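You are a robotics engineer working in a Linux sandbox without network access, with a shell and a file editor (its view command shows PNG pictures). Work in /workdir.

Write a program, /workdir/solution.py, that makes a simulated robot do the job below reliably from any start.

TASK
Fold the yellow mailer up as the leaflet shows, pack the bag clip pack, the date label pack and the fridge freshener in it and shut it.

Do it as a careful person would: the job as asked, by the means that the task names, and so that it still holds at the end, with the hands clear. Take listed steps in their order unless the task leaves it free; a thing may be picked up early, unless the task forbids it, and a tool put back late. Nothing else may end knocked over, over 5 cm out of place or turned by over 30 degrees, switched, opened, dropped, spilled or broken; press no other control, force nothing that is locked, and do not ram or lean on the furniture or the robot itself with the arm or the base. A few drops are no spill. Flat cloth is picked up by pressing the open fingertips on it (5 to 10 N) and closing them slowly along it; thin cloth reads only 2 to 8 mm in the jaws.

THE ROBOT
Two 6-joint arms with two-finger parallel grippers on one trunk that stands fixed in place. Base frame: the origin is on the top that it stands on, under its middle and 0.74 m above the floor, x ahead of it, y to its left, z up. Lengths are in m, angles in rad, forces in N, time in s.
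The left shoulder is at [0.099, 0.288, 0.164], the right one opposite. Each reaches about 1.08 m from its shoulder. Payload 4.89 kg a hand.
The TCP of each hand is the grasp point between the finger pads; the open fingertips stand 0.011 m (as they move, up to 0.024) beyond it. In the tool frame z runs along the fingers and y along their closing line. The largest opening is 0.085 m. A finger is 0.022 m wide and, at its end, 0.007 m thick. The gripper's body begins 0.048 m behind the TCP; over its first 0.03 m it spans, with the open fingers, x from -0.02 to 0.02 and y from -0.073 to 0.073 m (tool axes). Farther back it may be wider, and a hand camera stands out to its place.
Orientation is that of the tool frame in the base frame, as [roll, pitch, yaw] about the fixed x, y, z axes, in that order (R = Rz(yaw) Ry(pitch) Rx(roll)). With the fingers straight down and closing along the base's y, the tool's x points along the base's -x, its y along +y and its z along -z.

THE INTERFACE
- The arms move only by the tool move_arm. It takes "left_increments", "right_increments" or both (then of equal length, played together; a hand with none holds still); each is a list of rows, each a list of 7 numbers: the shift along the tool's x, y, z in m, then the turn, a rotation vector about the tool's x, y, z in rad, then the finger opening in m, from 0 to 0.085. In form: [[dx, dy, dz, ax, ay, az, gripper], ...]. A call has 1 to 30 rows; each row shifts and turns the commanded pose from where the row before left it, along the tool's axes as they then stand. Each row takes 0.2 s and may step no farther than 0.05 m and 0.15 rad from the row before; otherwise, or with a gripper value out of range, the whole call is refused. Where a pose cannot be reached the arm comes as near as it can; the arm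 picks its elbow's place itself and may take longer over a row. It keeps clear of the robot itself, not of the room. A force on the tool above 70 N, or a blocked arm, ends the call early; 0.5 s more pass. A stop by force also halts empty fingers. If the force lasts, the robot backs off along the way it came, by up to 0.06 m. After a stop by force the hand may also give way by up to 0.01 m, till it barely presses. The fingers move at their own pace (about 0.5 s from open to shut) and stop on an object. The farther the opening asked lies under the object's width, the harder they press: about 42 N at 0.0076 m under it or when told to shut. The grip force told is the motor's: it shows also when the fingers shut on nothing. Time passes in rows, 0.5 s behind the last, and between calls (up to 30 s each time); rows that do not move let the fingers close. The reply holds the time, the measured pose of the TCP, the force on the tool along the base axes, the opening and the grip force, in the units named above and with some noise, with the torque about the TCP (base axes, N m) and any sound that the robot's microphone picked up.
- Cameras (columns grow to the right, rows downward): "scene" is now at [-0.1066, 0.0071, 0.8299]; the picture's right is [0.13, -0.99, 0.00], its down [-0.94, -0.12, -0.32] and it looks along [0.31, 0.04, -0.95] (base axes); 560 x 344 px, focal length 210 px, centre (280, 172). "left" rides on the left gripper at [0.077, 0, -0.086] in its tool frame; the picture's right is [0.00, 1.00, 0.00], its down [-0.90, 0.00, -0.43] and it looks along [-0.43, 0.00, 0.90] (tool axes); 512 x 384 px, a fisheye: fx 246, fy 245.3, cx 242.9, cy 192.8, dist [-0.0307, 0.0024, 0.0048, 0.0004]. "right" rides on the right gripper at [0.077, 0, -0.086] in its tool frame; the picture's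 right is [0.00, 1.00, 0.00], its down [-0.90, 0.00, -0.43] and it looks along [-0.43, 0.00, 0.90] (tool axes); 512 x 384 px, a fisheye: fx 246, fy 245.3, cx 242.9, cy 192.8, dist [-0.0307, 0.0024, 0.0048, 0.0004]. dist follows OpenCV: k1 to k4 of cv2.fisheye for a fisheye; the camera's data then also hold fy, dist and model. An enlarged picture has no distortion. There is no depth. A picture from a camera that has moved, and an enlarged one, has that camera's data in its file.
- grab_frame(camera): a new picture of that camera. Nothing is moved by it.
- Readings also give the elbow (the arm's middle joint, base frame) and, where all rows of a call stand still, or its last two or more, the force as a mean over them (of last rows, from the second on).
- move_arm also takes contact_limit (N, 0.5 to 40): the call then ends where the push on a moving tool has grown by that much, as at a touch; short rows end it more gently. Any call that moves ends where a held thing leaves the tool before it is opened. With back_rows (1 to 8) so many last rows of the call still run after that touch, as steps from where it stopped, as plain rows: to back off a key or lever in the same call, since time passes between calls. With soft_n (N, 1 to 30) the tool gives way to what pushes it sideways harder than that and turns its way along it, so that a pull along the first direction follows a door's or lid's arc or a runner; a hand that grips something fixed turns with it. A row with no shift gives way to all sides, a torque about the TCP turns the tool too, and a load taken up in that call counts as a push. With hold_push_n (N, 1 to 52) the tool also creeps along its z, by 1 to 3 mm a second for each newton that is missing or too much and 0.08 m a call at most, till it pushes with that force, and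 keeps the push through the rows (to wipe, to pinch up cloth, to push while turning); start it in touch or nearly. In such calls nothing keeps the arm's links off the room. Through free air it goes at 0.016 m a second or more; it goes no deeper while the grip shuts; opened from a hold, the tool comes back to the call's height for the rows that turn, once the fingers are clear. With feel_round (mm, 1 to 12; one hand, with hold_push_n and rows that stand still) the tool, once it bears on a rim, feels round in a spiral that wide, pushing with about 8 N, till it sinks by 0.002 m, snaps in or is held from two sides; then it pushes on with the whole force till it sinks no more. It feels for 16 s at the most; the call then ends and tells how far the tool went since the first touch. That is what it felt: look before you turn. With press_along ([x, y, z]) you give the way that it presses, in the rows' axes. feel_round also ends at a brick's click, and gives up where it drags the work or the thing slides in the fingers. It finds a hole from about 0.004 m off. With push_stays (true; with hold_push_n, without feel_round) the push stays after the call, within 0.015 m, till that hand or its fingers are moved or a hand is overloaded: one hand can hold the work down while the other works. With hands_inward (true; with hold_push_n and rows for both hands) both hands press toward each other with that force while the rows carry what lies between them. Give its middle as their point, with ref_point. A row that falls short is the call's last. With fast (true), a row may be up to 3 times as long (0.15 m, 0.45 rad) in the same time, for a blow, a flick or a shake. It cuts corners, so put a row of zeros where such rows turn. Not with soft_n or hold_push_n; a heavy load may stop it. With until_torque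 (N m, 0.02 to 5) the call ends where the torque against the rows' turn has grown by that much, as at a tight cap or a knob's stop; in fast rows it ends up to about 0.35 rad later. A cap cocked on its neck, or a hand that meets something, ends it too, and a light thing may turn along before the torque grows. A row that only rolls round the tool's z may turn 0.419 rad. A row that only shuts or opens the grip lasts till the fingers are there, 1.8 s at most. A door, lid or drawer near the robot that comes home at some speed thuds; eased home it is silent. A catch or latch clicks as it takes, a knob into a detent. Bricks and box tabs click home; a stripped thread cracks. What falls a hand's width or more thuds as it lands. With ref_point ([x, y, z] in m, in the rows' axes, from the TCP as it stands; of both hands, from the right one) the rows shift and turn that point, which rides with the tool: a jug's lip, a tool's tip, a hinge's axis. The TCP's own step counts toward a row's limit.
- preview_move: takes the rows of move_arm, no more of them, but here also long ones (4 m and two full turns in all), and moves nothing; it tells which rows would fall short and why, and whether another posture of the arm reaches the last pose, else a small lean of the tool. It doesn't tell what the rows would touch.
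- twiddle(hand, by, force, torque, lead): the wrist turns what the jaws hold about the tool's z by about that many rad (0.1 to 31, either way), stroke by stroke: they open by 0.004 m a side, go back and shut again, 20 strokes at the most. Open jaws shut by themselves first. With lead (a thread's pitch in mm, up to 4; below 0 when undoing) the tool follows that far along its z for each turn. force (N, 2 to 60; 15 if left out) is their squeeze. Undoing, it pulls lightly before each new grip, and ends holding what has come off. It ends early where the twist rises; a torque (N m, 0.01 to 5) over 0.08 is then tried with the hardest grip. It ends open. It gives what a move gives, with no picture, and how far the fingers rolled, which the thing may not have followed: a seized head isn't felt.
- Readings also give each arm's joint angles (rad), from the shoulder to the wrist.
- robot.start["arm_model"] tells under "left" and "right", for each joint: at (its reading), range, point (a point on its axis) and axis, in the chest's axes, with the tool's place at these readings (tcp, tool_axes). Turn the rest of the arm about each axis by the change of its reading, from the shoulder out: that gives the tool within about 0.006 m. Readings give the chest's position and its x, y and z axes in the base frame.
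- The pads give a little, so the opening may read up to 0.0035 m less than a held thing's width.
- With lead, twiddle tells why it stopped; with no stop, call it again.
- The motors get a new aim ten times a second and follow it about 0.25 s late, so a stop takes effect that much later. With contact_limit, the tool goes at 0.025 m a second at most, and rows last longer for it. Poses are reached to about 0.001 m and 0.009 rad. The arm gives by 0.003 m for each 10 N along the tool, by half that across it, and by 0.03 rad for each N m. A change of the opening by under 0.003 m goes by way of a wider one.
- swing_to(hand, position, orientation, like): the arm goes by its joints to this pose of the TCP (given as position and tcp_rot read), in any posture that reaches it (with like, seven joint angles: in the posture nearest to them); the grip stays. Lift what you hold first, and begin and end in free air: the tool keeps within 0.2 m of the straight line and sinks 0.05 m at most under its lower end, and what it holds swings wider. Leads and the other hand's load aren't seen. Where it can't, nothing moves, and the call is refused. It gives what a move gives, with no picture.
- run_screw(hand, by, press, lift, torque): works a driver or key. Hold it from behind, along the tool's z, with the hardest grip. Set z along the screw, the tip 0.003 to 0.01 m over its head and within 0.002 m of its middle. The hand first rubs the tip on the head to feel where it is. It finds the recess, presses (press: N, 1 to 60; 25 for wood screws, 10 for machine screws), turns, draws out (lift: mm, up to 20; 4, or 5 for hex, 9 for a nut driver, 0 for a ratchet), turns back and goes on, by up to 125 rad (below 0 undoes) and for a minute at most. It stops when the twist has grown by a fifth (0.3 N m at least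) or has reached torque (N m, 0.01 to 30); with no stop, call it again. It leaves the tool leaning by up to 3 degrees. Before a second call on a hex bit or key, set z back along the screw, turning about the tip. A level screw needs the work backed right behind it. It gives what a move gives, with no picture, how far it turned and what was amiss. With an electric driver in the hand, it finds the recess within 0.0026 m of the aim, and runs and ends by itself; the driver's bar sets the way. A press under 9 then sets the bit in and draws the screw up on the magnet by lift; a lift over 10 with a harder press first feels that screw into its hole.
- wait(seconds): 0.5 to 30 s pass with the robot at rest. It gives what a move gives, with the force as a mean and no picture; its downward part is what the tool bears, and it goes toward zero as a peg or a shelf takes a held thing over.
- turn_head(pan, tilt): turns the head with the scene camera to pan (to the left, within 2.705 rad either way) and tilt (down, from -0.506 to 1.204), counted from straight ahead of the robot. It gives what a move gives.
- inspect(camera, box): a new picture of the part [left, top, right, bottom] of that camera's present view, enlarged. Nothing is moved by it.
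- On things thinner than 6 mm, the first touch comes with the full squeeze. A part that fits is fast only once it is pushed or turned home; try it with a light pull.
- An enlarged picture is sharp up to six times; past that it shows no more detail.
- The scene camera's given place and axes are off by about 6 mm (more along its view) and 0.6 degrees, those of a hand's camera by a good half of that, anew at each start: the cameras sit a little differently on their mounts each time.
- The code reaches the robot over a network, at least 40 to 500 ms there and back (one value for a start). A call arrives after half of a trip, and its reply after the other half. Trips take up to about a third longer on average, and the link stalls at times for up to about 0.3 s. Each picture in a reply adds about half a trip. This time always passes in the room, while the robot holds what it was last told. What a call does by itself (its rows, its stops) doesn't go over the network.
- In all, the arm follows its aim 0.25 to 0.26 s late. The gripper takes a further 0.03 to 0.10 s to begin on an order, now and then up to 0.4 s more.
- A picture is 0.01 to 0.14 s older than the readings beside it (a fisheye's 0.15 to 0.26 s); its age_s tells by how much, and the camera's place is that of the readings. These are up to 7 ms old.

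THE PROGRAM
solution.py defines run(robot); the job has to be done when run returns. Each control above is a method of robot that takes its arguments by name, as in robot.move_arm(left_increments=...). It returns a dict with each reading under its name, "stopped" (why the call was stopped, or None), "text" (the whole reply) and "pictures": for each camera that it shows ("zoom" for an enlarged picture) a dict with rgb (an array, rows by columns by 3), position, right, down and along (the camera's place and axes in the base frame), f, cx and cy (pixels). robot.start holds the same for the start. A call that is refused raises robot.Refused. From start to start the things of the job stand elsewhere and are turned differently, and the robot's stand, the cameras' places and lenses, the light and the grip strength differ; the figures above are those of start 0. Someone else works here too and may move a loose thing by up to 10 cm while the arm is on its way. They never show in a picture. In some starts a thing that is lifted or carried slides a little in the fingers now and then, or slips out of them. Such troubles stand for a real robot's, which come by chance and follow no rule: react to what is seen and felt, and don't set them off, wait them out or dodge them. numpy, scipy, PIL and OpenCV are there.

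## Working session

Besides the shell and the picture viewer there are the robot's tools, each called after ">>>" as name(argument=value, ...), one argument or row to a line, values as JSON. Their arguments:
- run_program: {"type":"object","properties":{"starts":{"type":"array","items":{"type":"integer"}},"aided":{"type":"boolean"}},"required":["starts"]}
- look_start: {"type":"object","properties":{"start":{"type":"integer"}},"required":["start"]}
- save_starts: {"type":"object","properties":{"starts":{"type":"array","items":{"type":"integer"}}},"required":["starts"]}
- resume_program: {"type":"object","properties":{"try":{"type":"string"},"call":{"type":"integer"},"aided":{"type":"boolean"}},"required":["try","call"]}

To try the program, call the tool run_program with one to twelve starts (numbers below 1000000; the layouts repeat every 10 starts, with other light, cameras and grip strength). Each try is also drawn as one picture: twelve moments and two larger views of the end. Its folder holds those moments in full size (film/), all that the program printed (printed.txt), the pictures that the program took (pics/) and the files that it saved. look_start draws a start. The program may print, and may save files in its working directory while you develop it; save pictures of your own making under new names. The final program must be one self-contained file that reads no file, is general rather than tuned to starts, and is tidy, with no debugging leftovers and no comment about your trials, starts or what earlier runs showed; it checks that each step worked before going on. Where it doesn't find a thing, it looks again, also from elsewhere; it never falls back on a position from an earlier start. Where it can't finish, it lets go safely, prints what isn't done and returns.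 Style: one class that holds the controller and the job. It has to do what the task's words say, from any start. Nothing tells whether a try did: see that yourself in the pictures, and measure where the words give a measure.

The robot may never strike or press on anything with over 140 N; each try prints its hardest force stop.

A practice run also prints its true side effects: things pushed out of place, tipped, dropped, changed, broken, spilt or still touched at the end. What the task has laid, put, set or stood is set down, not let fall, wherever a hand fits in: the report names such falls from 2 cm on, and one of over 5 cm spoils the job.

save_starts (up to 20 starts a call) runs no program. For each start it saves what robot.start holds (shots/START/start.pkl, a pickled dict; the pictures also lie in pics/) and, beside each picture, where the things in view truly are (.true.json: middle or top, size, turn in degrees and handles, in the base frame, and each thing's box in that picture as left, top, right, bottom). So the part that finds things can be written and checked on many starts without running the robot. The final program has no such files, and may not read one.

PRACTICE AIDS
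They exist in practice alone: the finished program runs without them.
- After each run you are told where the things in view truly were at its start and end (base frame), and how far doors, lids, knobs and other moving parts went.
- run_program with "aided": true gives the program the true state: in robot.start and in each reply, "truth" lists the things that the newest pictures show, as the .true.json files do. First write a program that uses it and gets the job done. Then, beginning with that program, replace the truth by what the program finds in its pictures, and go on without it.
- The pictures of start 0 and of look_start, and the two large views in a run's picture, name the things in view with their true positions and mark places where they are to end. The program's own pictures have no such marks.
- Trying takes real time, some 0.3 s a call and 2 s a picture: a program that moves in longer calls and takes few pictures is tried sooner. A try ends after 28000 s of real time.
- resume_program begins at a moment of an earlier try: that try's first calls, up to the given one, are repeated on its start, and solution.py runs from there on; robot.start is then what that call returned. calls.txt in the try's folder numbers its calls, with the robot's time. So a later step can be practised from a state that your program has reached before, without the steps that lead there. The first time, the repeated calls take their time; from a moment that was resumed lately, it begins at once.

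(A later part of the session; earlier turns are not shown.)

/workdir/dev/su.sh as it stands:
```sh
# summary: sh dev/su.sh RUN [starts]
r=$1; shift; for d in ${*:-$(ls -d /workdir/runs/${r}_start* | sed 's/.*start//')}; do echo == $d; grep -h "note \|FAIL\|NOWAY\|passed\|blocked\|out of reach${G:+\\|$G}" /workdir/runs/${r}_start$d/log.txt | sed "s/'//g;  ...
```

```bash
cd /workdir; W=150 sh dev/su.sh 086 70 71 72 73 74 75 76 77 78 | cut -c1-150 | uniq -c; grep -h "PARK\|spot\|RETRY\|WALLS\|look_at" runs/086_start79/log.txt | cut -c1-200 | head -12
```

```text
      1 == 70
      1 the card lies too flat for a finger to get under it [front_wall, fold_front, under_edge]
      1 == 71
      1 == 72
      1 the left hand finds nothing to press on [lay_out, slide_blank, put_aside, drag_pack, drag_pack, press, bear_down]
      1 the mailer is not seen well enough [bend_lid_back, locate, locate]
      1 the mailer is not seen well enough [bend_lid_back, bring_to, locate, locate]
      1 the mailer is not seen well enough [locate, locate]
      1 the mailer has been moved [bend_lid_back, bring_to, shift_box, pinch_front, confirm, confirm]
      1 == 73
      1 == 74
      1 449.1 squeeze r [188   0  43] e [ 1.6  0.  -0.7] F [ 1 -1  0] w2.5/29N H[-1  1  5] 1 (right hand): the force on the tool passed 
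      1 a move was stopped: stopped in row 1 (right hand): the force on the tool passed its limit at 70 N (the readings are from after the stop)[side_wall,
      1 == 75
      1 225.5 lean_on l [ 26 279  -1] e [-0.  -5.6  0.4] F [0 0 0] w49.5 H[1 0 2] 9 (right hand): the force on the tool passed 
      1 a move was stopped: stopped in row 9 (right hand): the force on the tool passed its limit at 70 N (the readings are from after the stop)[back_wall,
      1 == 76
      1 the mailer has been moved [lay_out, slide_blank, confirm, confirm]
      1 == 77
      1 the card lies too flat for a finger to get under it [front_wall, fold_front, under_edge]
      1 == 78
  WALLS [-0.22  0.34 -0.68  0.67] [-0.3   0.84] 0.5525 [-0.1781  0.4137  0.1301]
  WALLS [-0.24  0.34 -0.67  0.68] [-0.3   0.84] 0.5525 [-0.1764 -0.411   0.1301]
  WALLS [-0.26  0.33 -0.67  0.68] [-0.3   0.83] 0.5525 [-0.1762 -0.4062  0.1301]
  spot 10 [('dat', array([ 0.212,  0.343, 61.8  ]), np.float64(4.2)), ('fri', array([ 0.181, -0.362, 90.9  ]), np.float64(4.2)), ('bag', array([ 0.075,  0.278, 66.6  ]), np.float64(3.5))]
PARK date label pack None
PARK bag clip pack None
  LOOK 2 look_at_pack clock 50.1 pics 1 cpu 0 dat ?
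  spot 5 [('dat', array([ 0.161,  0.41 , 56.25 ]), np.float64(1.4)), ('fri', array([ 0.181, -0.367, 91.5  ]), np.float64(1.8)), ('bag', array([ 0.076,  0.282, 66.6  ]), np.float64(2.8))]
PARK drag date label pack [ 0.2118  0.3426 61.8   ] [ 0.1608  0.41   56.25  ]
PARK date label pack None
PARK bag clip pack None
  note RETRY no hand can get at the date label pack ['lay_out', 'slide_blank', 'put_aside', 'drag_pack', 'drag_pack']
```

```bash
cd /workdir && cat src/20_packs.py
```

```text
    # ---- Taking up and setting down a pack ----

    @staticmethod
    def grasp_pose(name, place, style, base=0.0):
        """The hand round a pack that lies at this place and height. style: camera's end, lean along and across."""
        end, along, across = style
        tool = turn(UP, place[2]) @ turn(X, across) @ leaning(X, along, end * X)
        width = PACKS[name][1]
        low = 0.003 + PAD[0] * abs(np.sin(np.radians(along))) + width / 2 * abs(np.sin(np.radians(across)))
        return np.array([place[0], place[1], base + low]) + tips_short(width) * tool[:, 2], tool, width + 0.022

    @staticmethod
    def backed(pose, distance):
        return pose[0] - distance * pose[1][:, 2], pose[1], pose[2]

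    def rest_poses(self, hand):
        """Where a hand can wait; the first is the usual one."""
        side = 1 if hand == "left" else -1
        spots = ((0.36, 0.40, 0.38), (0.20, 0.78, 0.45), (-0.05, 0.80, 0.45), (0.35, 0.05, 0.42), (0.10, 0.10, 0.42))
        return [(np.array([x, side * y, z]), axes(-UP, unit((0.06 - x, side * (0.42 - y), 0))), self.opening[hand])
                for x, y, z in spots]

    def room_at(self, hand, poses):
        """The room on these poses with the other hand waiting at the best place, and that place."""
        best = (-1.0, None)
        for wait in self.rest_poses(OTHER[hand]):
            room = self.room_for(hand, poses, self.arm(OTHER[hand], wait))
            if room > best[0]:
                best = (room, wait)
            if room > 0.012:
                break
        return best

    def grasp_room(self, hand, name, place, style):
        pose = self.grasp_pose(name, place, style)
        others = [pack_points(*pack) for pack in self.packs.items() if pack[0] != name]
        room, wait = self.room_at(hand, [pose, self.backed(pose, 0.06)])
        if others and room > -1:
            room = min(room, point_gap(self.arm(hand, pose), np.concatenate(others)))
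        return room, wait

    def holds(self, hand, name):
        return abs(self.reply[hand + "_gripper_width"] + 0.001 - PACKS[name][1]) < 0.005

    def take(self, hand, name, style):
        """Pick a pack up from the table. Returns whether the hand has it."""
        place = self.packs[name]
        self.make_way(hand, self.grasp_room(hand, name, place, style)[1])
        self.travel(hand, self.backed(self.grasp_pose(name, place, style), 0.06))
        if not self.look_at_pack(hand, name) or np.abs((self.packs[name] - place) / (0.02, 0.02, 20)).max() > 1:
            return False
        pose = self.grasp_pose(name, self.packs[name], style)
        self.go(hand, self.backed(pose, 0.035), self.backed(pose, 0.024), step=0.02)
        if self.move({hand: [pose]}, contact_limit=8) and self.measured(hand)[0][2] > pose[0][2] + 0.005:
            self.go(hand, self.backed(pose, 0.06))
            return False
        self.go(hand, self.shifted(hand, 0, PACKS[name][1] - 0.008))
        if self.holds(hand, name):
            self.carried = hand
            self.move({hand: [self.shifted(hand, 0.045 * UP)]}, step=0.015)
        if self.holds(hand, name):
            self.taken = (name, self.packs.pop(name), pose)
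            return True
        self.carried = None
        self.go(hand, self.shifted(hand, 0, pose[2]))
        self.go(hand, self.backed(pose, 0.06))
        return False

    def set_down(self, hand, name, pose, spread=0.022, rise=0.05):
        """Lower the pack in the hand till it lies at this pose, let go and draw back."""
        tip, tool, squeeze = pose[0], pose[1], self.opening[hand]
        self.move({hand: [(tip + 0.022 * UP, tool, squeeze)] * 2}, step=0.012)
        if self.holds(hand, name):
            self.move({hand: [(tip - 0.008 * UP, tool, squeeze)]}, step=0.003, contact_limit=4)
        done = self.holds(hand, name) and abs(self.measured(hand)[0][2] - tip[2]) < 0.0075
        self.carried = None
        self.go(hand, self.shifted(hand, 0, PACKS[name][1] + spread))
        self.move({hand: [self.shifted(hand, rise * UP)]}, step=0.02)
        return done

    def put_back(self, hand):
        name, place, pose = self.taken
        if self.carry(hand, name, pose[0] + 0.045 * UP, pose[1]) and self.set_down(hand, name, pose):
            self.packs[name] = place

    def detour(self, hand, spot):
        """How awkward a spot is for a hand: across the middle, or where it found no way before."""
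        across = spot[1] if hand == "right" else -spot[1]
        return max(0, 3.5 * across + 0.2) + 0.4 * sum(own == hand and np.linalg.norm((tip - spot)[:2]) < 0.1 for own, tip in self.dead_ends)

    def grasps(self, name, place, leans=(0,), least=0.008):
        """Each (hand, style) that can take a pack at this place, the roomiest and most upright first."""
        if nearest(pack_points(name, place), BASES) < 0.145:
            return []
        found = []
        for hand in [hand for hand in HANDS if self.detour(hand, place) < 1]:
            for style in [(end, along, 0) for end in (1, -1) for along in leans]:
                room = self.grasp_room(hand, name, place, style)[0]
                if room > least:
                    worth = min(room, 0.025) - 0.0003 * abs(style[1]) - 0.03 * self.detour(hand, place)
                    found.append((worth, hand, style))
        return [grasp[1:] for grasp in sorted(found, reverse=True)]

    def free_spots(self, name, gap=0.10):
        """Spots on the table that are this far from the other packs and clear of the fixed things, the nearest first."""
        near, far, right, left = self.table
        others = [pack_points(*pack) for pack in self.packs.items() if pack[0] != name]
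        spots = grid(np.linspace(near + 0.06, far - 0.06, 24), np.linspace(right + 0.055, left - 0.055, 50), [0])
        for things, least in ((np.concatenate(others + [self.room]), gap), (BASES, 0.19), (grid(np.arange(-0.4, 0.01, 0.02), [0], [0]), 0.125)):
            spots = spots[cKDTree(things[:, :2]).query(spots[:, :2])[0] > least]
        return sorted(spots, key=lambda spot: np.linalg.norm(spot[:2] - self.packs[name][:2]))

    def parking(self, name, keep_free):
        """A hand, a grasp and a place for putting a pack aside, a tight one if there is no roomy one; or None."""
        grasps = self.grasps(name, self.packs[name], (0, 15, -15, 30, -30))
        for gap, least in ((0.10, 0.015), (0.07, 0.010)):
            spots = [spot for spot in self.free_spots(name, gap) if nearest(spot[None], keep_free) > 0.8 * gap]
            for hand, style in grasps:
                waiting = self.arm(OTHER[hand], self.grasp_room(hand, name, self.packs[name], style)[1])
                for spot in sorted(spots, key=lambda spot: np.linalg.norm((spot - self.packs[name])[:2]) + 0.3 * self.detour(hand, spot)):
                    for goal in [spot + (0, 0, angle) for angle in range(0, 360, 45)]:
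                        if (all(self.room_for(hand, [self.grasp_pose(name, goal, way, height)], waiting) > least
                                for way in (style, (style[0], 0, 0)) for height in (0, 0.05))
                                and nearest(pack_points(name, goal), keep_free) > 0.025 and self.grasp_room(hand, name, goal, style)[0] > least):
                            return hand, style, goal
        return None

    def drag_way(self, hand, name, goal, tool):
        """The room for dragging a pack with the hand turned this way, the other hand's place meanwhile, and the poses."""
        place, top = self.packs[name], PACKS[name][2] + np.abs(tool[2, :2]) @ PAD
        stops = ((place, 0.04), (place, 0), ((place + goal) / 2, 0), (goal, 0), (goal, 0.04))
        poses = [(np.array([at[0], at[1], top + rise]), tool, 0.0) for at, rise in stops]
        return *self.room_at(hand, poses), poses

    def drag_pack(self, name, keep_free):
        """With a fingertip on it, slide a pack that no hand gets round to a spot where one does."""
        place = self.packs[name]
        hand, points = min(HANDS, key=lambda hand: self.detour(hand, place)), pack_points(name, place)
        lying = np.concatenate([pack_points(*pack) for pack in self.packs.items() if pack[0] != name] + [self.mailer_points(), self.room])

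        def cost(spot):
            way = np.concatenate([points + (spot - place) * (share, share, 0) for share in np.linspace(0.15, 1, 10)])
            blocked = nearest(way, lying) < 0.009 or nearest(way, BASES) < min(0.1, nearest(points, BASES)) or nearest(way, MAST[0][:1]) < 0.06
            return np.linalg.norm((spot - place)[:2]) + blocked + 0.15 * (nearest(way[-len(points):], keep_free) < 0.03)

        for spot in sorted(self.free_spots(name)[:120], key=cost):
            goal = np.array([spot[0], spot[1], place[2]])
            if np.linalg.norm((goal - place)[:2]) < 0.03 or not self.grasps(name, goal, least=0.015):
                continue
            for lean in (8, 22, 40, 58):
                room, wait, poses = max((self.drag_way(hand, name, goal, leaning(heading(toward), lean, heading(toward + camera)))
                                         for toward in range(0, 360, 45) for camera in (90, -90, 180)), key=lambda way: way[0])
                if room > 0.012:
                    self.make_way(hand, wait)
                    self.travel(hand, poses[0])
                    if self.look_at_pack(hand, name) and np.linalg.norm((self.packs[name] - place)[:2]) < 0.02:
                        self.press(hand, (poses[1][0] + (self.packs[name] - place) * (1, 1, 0), *poses[1][1:]), 9)
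                        self.move({hand: [self.shifted(hand, (goal - self.packs[name]) * (1, 1, 0))] * 2}, step=0.012)
                        self.release(hand, 0.05)
                        self.packs[name] = goal
                        if self.look_at_pack(hand, name):
                            return
                    self.find_packs()
                    return
        raise Failed(f"no hand can get at the {name}")

    def put_aside(self, keep_free):
        """Move the packs that lie where the blank has to go."""
        for _ in range(10):
            if len(self.packs) + len(self.packed) < len(PACKS):
                self.find_packs()
            in_the_way = [name for name, place in self.packs.items() if nearest(pack_points(name, place), keep_free) < 0.015]
            if not in_the_way:
                return
            plans = [(name, self.parking(name, keep_free)) for name in in_the_way]
            name, plan = min(plans, key=lambda each: each[1] is None)
            if plan is None:
                self.drag_pack(name, keep_free)
                continue
            hand, style, goal = plan
            if self.take(hand, name, style):
                pose = self.grasp_pose(name, goal, style)
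                if self.carry(hand, name, pose[0] + 0.045 * UP, pose[1]) and self.set_down(hand, name, pose):
                    self.packs[name] = goal
                    continue
            self.find_packs()
        raise Failed("the packs could not be put out of the blank's way")

    def carry(self, hand, name, tip, tool):
        """Take the pack in the hand to a pose. Returns whether the hand still has it."""
        try:
            self.travel(hand, (tip, tool, self.opening[hand]))
        except Failed:
            if self.holds(hand, name):
                raise
        if not self.holds(hand, name):
            self.carried = None
        return bool(self.carried)

    # ---- Sliding the flat blank ----

    def blank_route(self):
        """A way for the blank to the place for its first folds that keeps clear of the fixed things."""
        ways = []
        for laps in (-360, 0, 360):
            goal = FOR_WALLS + (0, 0, laps)
            for middle in (None, (0.21, 0.06), (0.21, -0.02), (0.21, 0.12)):
                between = [] if middle is None else [np.array([*middle, self.place[2]]), np.array([*middle, goal[2]])]
                route = route_between(self.place, *between, goal)
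                swept = np.concatenate([placed(FLAT_POINTS, place) for place in route[1::2]])
                low = self.room[self.room[:, 2] < 0.03]
                cost = len(route) + 3000 * max(0, 0.03 - nearest(low, swept) if len(low) else 0)
                cost += 15 * sum(nearest(pack_points(*pack), swept) < 0.015 for pack in self.packs.items())
                ways.append((cost, route))
        return min(ways, key=lambda way: way[0])[1]

    def stroke(self, route):
        """The poses of both hands, far apart on the blank, that take it as far as possible along its route."""
        near, far = self.table[:2]
        spots = [np.array([side * x, y, 0]) for side in (1, -1) for x, y in
                 ((0.218, 0), (0.14, 0), (0.124, -0.088), (0.124, 0.088), (0.122, 0.19), (0.06, -0.093), (0.05, 0.272),
                  (0.06, 0.093), (0.06, 0))]
        marks = [*range(0, len(route) - 1, 3), len(route) - 1]
        reaches = {hand: [] for hand in HANDS}
        for hand in HANDS:
            away = self.arm(OTHER[hand], self.rest_poses(OTHER[hand])[2])
            for spot, tool in [(spot, leaning(heading(side), lean, -X)) for spot in spots for lean, side in ((25, 15), (22, 50), (22, -20))]:
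                path, arms = [(placed(spot, place) + np.abs(tool[2, :2]) @ PAD * UP, tool, 0.0) for place in route], []
                for pose in [path[index] for index in marks]:
                    if not near + 0.02 < pose[0][0] < far - 0.02 or self.room_for(hand, [pose], away) < 0.008:
                        break
                    arms.append(self.arm(hand, pose))
                reaches[hand].append((path, arms))
        best = (0, None)
        for (left, left_arms), (right, right_arms) in [(a, b) for a in reaches["left"] for b in reaches["right"]]:
            apart, count = min(0.34, np.linalg.norm(left[0][0] - right[0][0])), 0
            if apart < 0.19 or left[0][0][1] < right[0][0][1] - 0.05:
                continue
            for index, one, two in zip(marks, left_arms, right_arms):
                if (capsule_gaps(one, two) - OTHER_MARGIN).min() < 0.015:
                    break
                count = index + 1
            worth = (count + 3) * apart ** 2 - 0.01 * (left[0][0][2] + right[0][0][2]) / PAD[0]
            if count > 1 and worth > best[0]:
                best = (worth, {"left": left[:count], "right": right[:count]})
        if best[1] is None:
            raise Failed("the hands find no hold on the blank to slide it")
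        return best[1]

    def slide_blank(self):
        """With a fingertip of each hand pressed on it, slide and turn the blank to the place for its first folds."""
        for _ in range(24):
            off = self.place - FOR_WALLS
            if np.hypot(*off[:2]) < 0.008 and abs((off[2] + 180) % 360 - 180) < 3:
                return
            route = self.blank_route()
            self.put_aside(np.concatenate([WORK_AREA] + [placed(FLAT_POINTS, place) for place in (*route[::2], FOR_WALLS)]))
            paths = self.stroke(route[:12])

            def level(pose, height):
                return pose[0] + height * UP, pose[1], 0.0

            self.approach({hand: level(paths[hand][0], 0.035) for hand in HANDS})
            self.confirm()
            self.go_both({hand: [level(paths[hand][0], z) for z in (0.015, 0.006, 0.002, -0.001, -0.003)] for hand in HANDS})
            depth = {hand: -0.003 - np.clip((16 - self.force(hand)[2]) / STIFFNESS, -0.002, 0.004) for hand in HANDS}
            self.move({hand: [level(pose, depth[hand]) for pose in paths[hand][:1] + paths[hand] + paths[hand][-1:]] for hand in HANDS})
            behind = sum(np.linalg.norm([pose[0] - self.measured(hand)[0] for pose in paths[hand]], axis=1) for hand in HANDS)
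            self.place = route[np.argmin(behind)].copy()
            self.go_both({hand: [self.shifted(hand, 0.01 * UP), self.shifted(hand, 0.06 * UP)] for hand in HANDS})
            self.locate()
        raise Failed("the blank could not be slid to where both hands reach it")
```

```bash
cd /workdir && cat src/10_motion.py
```

```text
class MailerJob:
    """The controller of both arms, and the job."""

    def __init__(self, robot):
        self.robot = robot
        self.mirrored = False
        self.begin(robot.start)
        self.random = np.random.default_rng(0)
        self.place = np.zeros(3)
        self.creases = dict(FLAT)
        self.packs = {}
        self.carried = self.taken = None
        self.clicks = 0
        self.dead_ends = []
        self.room = np.zeros((0, 3))
        self.table = (-0.2, 0.6, -0.8, 0.8)
        self.walls = (-1.0, 2.0)
        self.packed = []
        self.locked = []
        self.loose = ()
        self.calibrated = False
        self.overview = None
        self.mounts = {camera: np.zeros(6) for camera in ("scene", *HANDS)}
        self.mount_doubts = {"scene": np.array([0.006, 0.006, 0.012, 0.6, 0.6, 0.6]),
                             **dict.fromkeys(HANDS, np.repeat([0.0035, 0.35], 3))}

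    @staticmethod
    def expect(condition, trouble):
        if not condition:
            raise Failed(trouble)

    # ---- The robot, seen directly or in the mirror ----

    def begin(self, reply):
        self.read(reply)
        self.aim = {hand: self.measured(hand) for hand in HANDS}
        self.opening = {hand: min(0.085, self.reply[hand + "_gripper_width"]) for hand in HANDS}

    def real(self, name):
        """The robot's own name for a hand or a camera."""
        return OTHER.get(name, name) if self.mirrored else name

    def read(self, reply):
        self.reply = dict(reply)
        for hand in HANDS:
            for name, signs in (("position", MIRROR), ("tcp_rot", -MIRROR), ("wrist_force", MIRROR), ("gripper_width", 1), ("joint angles", 1)):
                self.reply[f"{hand}_{name}"] = np.multiply(reply[f"{self.real(hand)}_{name}"], signs if self.mirrored else 1)

    def send(self, rows, options):
        signs = MIRROR if self.mirrored else np.ones(3)
        given = {self.real(hand) + "_increments": (own * np.r_[signs, signs * signs[1], 1]).tolist() for hand, own in rows.items()}
        given.update({name: (value * signs).tolist() if name == "press_along" else value for name, value in options.items()})
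        self.read(self.robot.move_arm(**given))

    def picture(self, camera, box):
        if box is None:
            picture = self.robot.grab_frame(camera=self.real(camera))["pictures"][self.real(camera)]
        else:
            picture = self.robot.inspect(camera=self.real(camera), box=box)["pictures"]["zoom"]
        return {**picture, **{name: picture[name] * MIRROR for name in ("position", "right", "down", "along") if self.mirrored}}

    # ---- Moving ----

    def measured(self, hand):
        tool = Rotation.from_euler("xyz", self.reply[hand + "_tcp_rot"]).as_matrix()
        return np.array(self.reply[hand + "_position"]) + TIP * tool[:, 2], tool

    def force(self, hand):
        return np.array(self.reply[hand + "_wrist_force"])

    def at(self, tip, tool, opening=0.0):
        """A pose given in the mailer's axes, in the base frame."""
        rotation = turn(UP, self.place[2])
        return rotation @ tip + (self.place[0], self.place[1], 0), rotation @ tool, opening

    def rows(self, hand, poses, step):
        """The rows of move_arm that lead through these poses, each with the number of the pose that it leads to."""
        (tip, tool), rows = self.aim[hand], []
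        for number, (goal, goal_tool, opening) in enumerate(poses):
            spin = Rotation.from_matrix(tool.T @ goal_tool).as_rotvec()
            count = int(max(np.linalg.norm(goal - tip) / step, np.linalg.norm(spin) / 0.145)) + 1
            shift, roll = (goal - tip) / count, Rotation.from_rotvec(spin / count).as_matrix()
            for _ in range(count):
                rows.append([*(tool.T @ shift + TIP * (UP - roll[:, 2])), *(spin / count), opening, number])
                tool = tool @ roll
            tip, tool = goal, goal_tool
        return rows

    def move(self, paths, step=0.045, goes_on=3, **options):
        """Lead one hand or both through their poses. Returns why the move ended early, if it did."""
        rows = {hand: self.rows(hand, poses, step) for hand, poses in paths.items()}
        pressing = {hand: self.force(hand)[2] for hand in HANDS if hand not in paths and self.force(hand)[2] > 15}
        count = max(len(own) for own in rows.values())
        for own in rows.values():
            own += [[0.0] * 6 + own[-1][6:]] * (count - len(own))
        trouble, first = None, 0
        for first in range(0, count, 30):
            self.send({hand: np.array(own[first:first + 30])[:, :7] for hand, own in rows.items()}, options)
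            self.clicks += self.reply["text"].partition("heard:")[2].partition("\n")[0].count("click")
            trouble = self.reply["stopped"] or ("out of reach" if "out of reach" in self.reply["text"] else None)
            if trouble:
                break
        for hand, poses in paths.items():
            self.aim[hand], self.opening[hand] = poses[-1][:2], poses[-1][2]
            if trouble or "hold_push_n" in options or np.linalg.norm(self.force(hand)) < 1.8:
                self.take_aim(hand)
        if trouble and len(paths) == 1:
            self.take_aim(OTHER[hand])
        if trouble and "held thing left" in trouble and goes_on and not self.carried:
            # Card that springs off the fingers stops the arms as a lost load would.
            row = min(count - 1, first + int(re.search(r"row (\d+)", trouble + " row 1")[1]) - 1)
            for hand, newtons in pressing.items():
                self.bear_down(hand, newtons)
            return self.move({hand: poses[rows[hand][row][7]:] for hand, poses in paths.items()}, step, goes_on - 1, **options)
        if not trouble and not options and goes_on and max(np.linalg.norm(self.aim[hand][0] - poses[-1][0]) for hand, poses in paths.items()) > 0.004:
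            return self.move({hand: poses[-1:] for hand, poses in paths.items()}, step, 0)
        return trouble

    def take_aim(self, hand):
        """Work out where the arm is told to be from where it is and what it bears."""
        (tip, tool), force = self.measured(hand), self.force(hand)
        if np.linalg.norm(force) > 2.5:
            tip = tip - 0.00015 * (force + tool[:, 2] * (force @ tool[:, 2]))
        self.aim[hand] = (tip, tool)

    def go_both(self, paths, **options):
        trouble = self.move(paths, **options)
        if trouble:
            raise Failed(f"a move was stopped: {trouble}")

    def go(self, hand, *poses, **options):
        self.go_both({hand: poses}, **options)

    def shifted(self, hand, shift, opening=None):
        tip, tool = self.aim[hand]
        return tip + shift, tool, self.opening[hand] if opening is None else opening

    # ---- Finding a free way ----

    def mailer_points(self):
        return np.concatenate([PANEL_POINTS[name] @ rotation.T + shift
                               for name, (rotation, shift) in panel_frames(self.place, self.creases).items()])

    def obstacles(self):
        """Points on the mailer where it stands up from the table, and on the packs."""
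        points = self.mailer_points()
        return np.concatenate([points[points[:, 2] > 0.006], *[pack_points(*pack) for pack in self.packs.items()]])

    def arm(self, hand, pose=None):
        """The capsules of an arm, at a pose or where it is now."""
        if pose is None:
            return arm_at(hand, np.delete(self.reply[hand + "_joint angles"], 2), self.opening[hand])[2]
        q = joints_for(hand, *pose[:2])
        self.expect(q is not None, f"the {self.real(hand)} hand cannot reach its place")
        return arm_at(hand, q, pose[2])[2]

    def wall_gap(self, capsules):
        ahead = np.array(capsules[:2])[..., 0]
        return (np.minimum(ahead - self.walls[0], self.walls[1] - ahead) - capsules[2]).min()

    def clearances(self, hand, q, opening, other, points=()):
        """Room to spare: in the joints, to the arm itself, the mast, the other arm, the leaflet, the walls, the points and the table."""
        if q is None:
            return np.full(8, -1.0)
        arm = arm_at(hand, q, opening, self.carried == hand)[2]
        moving = (arm[0][1:], arm[1][1:], arm[2][1:] - 0.012 * (np.arange(12) == 0))
        reach = UPPER * np.sin(q[1]) + FORE * np.sin(q[1] + q[2]) + WRIST_2 * np.cos(q[1] + q[2] - q[3])
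        return np.array([min(0.2 * (np.minimum(q - JOINT_LOW, JOINT_HIGH - q).min() - 0.05), reach - 0.09),
                         (capsule_gaps(arm, arm) - SELF_MARGIN).min(), capsule_gaps(arm, MAST).min(),
                         (capsule_gaps(arm, other) - OTHER_MARGIN).min(), point_gap(moving, self.room), self.wall_gap(moving),
                         point_gap(moving, points), (np.minimum(moving[0][:, 2], moving[1][:, 2]) - moving[2]).min()])

    def room_for(self, hand, poses, other=None):
        """The least room that an arm has on these poses, not counting the mailer, the packs and the table."""
        other = other or self.arm(OTHER[hand])
        joints = [joints_for(hand, tip, tool) for tip, tool, _ in poses]
        if any(q is None for q in joints) or np.abs(np.diff(joints + joints[-1:], axis=0)).max() > 2.5:
            return -1.0
        return min(self.clearances(hand, q, pose[2], other)[:6].min() for q, pose in zip(joints, poses))

    def plan(self, hand, pose):
        """Joint angles that lead to a pose without touching anything, if need be by a narrower margin."""
        start, goal = joints_for(hand, *self.aim[hand]), joints_for(hand, *pose[:2])
        if start is None or goal is None:
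            raise NoWay(f"the {self.real(hand)} hand cannot reach its place")
        for caution in (1.0, 0.5):
            way = self.free_way(hand, start, goal, max(pose[2], self.opening[hand]), caution)
            if way:
                return way
        self.dead_ends.append((hand, pose[0]))
        raise NoWay(f"there is no free way for the {self.real(hand)} hand")

    def free_way(self, hand, start, goal, opening, caution):
        scene = (opening, self.arm(OTHER[hand]), self.obstacles())
        wanted = caution * np.array([0.0, 0.006, 0.025, 0.03, 0.025, 0.025, 0.025, 0.035])
        ends = [(q, np.minimum(self.clearances(hand, q, *scene) - 0.002, wanted)) for q in (start, goal)]
        known = {}

        def free(q):
            needed = np.min([least + 0.12 * caution ** 2 * max(0, joint_distance(q, end) - 0.03) for end, least in ends] + [wanted], axis=0)
            return np.all(self.clearances(hand, q, *scene) >= needed)

        def joined(a, b):
            key, count = (*a, *b), int(joint_distance(a, b) / 0.015) + 1
            if key not in known:
                known[key] = free(b) and all(free(a + (b - a) * (i + 1) / count) for i in self.random.permutation(count - 1))
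            return known[key]

        def raised(q, height, upright):
            tip, tool, _ = arm_at(hand, q)
            if upright:
                tip, tool = tip - 0.1 * tool[:, 2] * (1, 1, 0), axes(-UP, tool[:, 0] - tool[2, 0] * np.sign(tool[2, 2]) * tool[:, 2])
            higher = joints_for(hand, np.array([tip[0], tip[1], max(height, tip[2])]), tool)
            return q if higher is None or abs(higher[5] - q[5]) > 1.5 else higher

        over = [[start, raised(start, height, first), raised(goal, height, second), goal]
                for height in (0.12, 0.2, 0.3, 0.38) for first in (False, True) for second in (False, True)]
        for x, y, z in ((0.30, 0.22, 0.33), (0.36, 0.33, 0.33)):
            aside = joints_for(hand, np.array([x, y if hand == "left" else -y, z]), axes(-UP, -X))
            aside[5] = (start[5] + goal[5]) / 2
            over += [[start, raised(start, first, False), aside, raised(goal, second, False), goal]
                     for first in (0.12, 0.25) for second in (0.12, 0.25)]
        for radius, z in ((0.29, 0.2), (0.25, 0.42)):
            drawn_in = joints_for("right", SHOULDER * (1, 1, 0) + (radius, 0, z), axes(-UP, -X))
            over += [[start, raised(start, height, False), *[np.r_[q[0], drawn_in[1:5], q[5]] for q in (start, goal)],
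                      raised(goal, height, False), goal] for height in (0.12, 0.25)]
        for way in [[start, goal]] + sorted(over, key=way_length):
            if all(joined(a, b) for a, b in zip(way, way[1:])):
                return self.shortened(way, joined)
        ways = [way for way in (self.search(hand, start, goal, joined) for _ in range(3)) if way]
        return min((self.shortened(way, joined) for way in ways), key=way_length, default=None)

    def search(self, hand, start, goal, joined):
        """Grow two trees of free ways till they meet."""
        trees = [[[start]], [[goal]]]
        for attempt in range(300):
            own, other = trees[attempt % 2], trees[1 - attempt % 2]
            kind, near = self.random.random(), own[self.random.integers(len(own))][-1]
            if kind < 0.3:
                sample = joints_for(hand, self.random.uniform((0.2, -0.5, 0.15), (0.45, 0.5, 0.5)), axes(-UP, -X))
                if sample is not None:
                    sample[5] = start[5] + (goal[5] - start[5]) * self.random.random()
            elif kind < 0.7:
                tip, tool, _ = arm_at(hand, near)
                sample = joints_for(hand, tip + self.random.normal((0, 0, 0.08), 0.05), tool)
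            else:
                sample = start + (goal - start) * self.random.random(6) + self.random.normal(0, 0.4, 6)
            if sample is None:
                continue
            branch = min(own, key=lambda way: joint_distance(way[-1], sample))
            if joined(branch[-1], sample):
                own.append(branch + [sample])
                for twig in sorted(other, key=lambda way: joint_distance(way[-1], sample))[:2]:
                    if joined(sample, twig[-1]):
                        return (own[-1] + twig[::-1])[::-1 if attempt % 2 else 1]
        return None

    def shortened(self, way, joined):
        for _ in range(20 * (len(way) > 2)):
            i, j = sorted(self.random.integers(len(way) - 1, size=2))
            a, b = (way[k] + (way[k + 1] - way[k]) * self.random.random() for k in (i, j))
            if i < j and joined(a, b):
                way = way[:i + 1] + [a, b] + way[j + 1:]
        return way

    def travel(self, hand, pose):
        """Go to a pose through free air, and ease into it."""
        way = self.plan(hand, pose)
        dense = np.concatenate([np.linspace(a, b, int(np.abs(b - a).max() / 0.02) + 1, endpoint=False)
                                for a, b in zip(way, way[1:])] + [way[-1:]])
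        places = [arm_at(hand, q)[:2] for q in dense]
        cost = np.cumsum([0] + [max(np.linalg.norm(b[0] - a[0]) / 0.036,
                                    Rotation.from_matrix(a[1].T @ b[1]).magnitude() / 0.115)
                                for a, b in zip(places, places[1:])])
        marks = [*np.arange(0.5, cost[-1] - 0.9, 1.0), max(0, cost[-1] - 0.6), max(0, cost[-1] - 0.15)]
        poses = [(*places[i], pose[2]) for i in np.searchsorted(cost, marks)]
        self.go(hand, *poses, pose, pose)

    def make_way(self, hand, wait=None):
        """Send the other hand to where it waits."""
        wait = wait or self.rest_poses(OTHER[hand])[0]
        if np.linalg.norm(wait[0] - self.aim[OTHER[hand]][0]) > 0.02:
            if capsule_gaps(self.arm(OTHER[hand], wait), self.arm(hand)).min() < 0.03:
                self.travel(hand, self.rest_poses(hand)[0])
            self.travel(OTHER[hand], wait)

    def approach(self, poses):
        """Bring both hands to their poses, the one first whose place is free."""
        def gap(hand):
            return capsule_gaps(self.arm(hand, poses[hand]), self.arm(OTHER[hand])).min()

        first = max(HANDS, key=gap)
        if gap(first) < 0.03:
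            self.make_way(first)
        for hand in (first, OTHER[first]):
            self.travel(hand, poses[hand])
```

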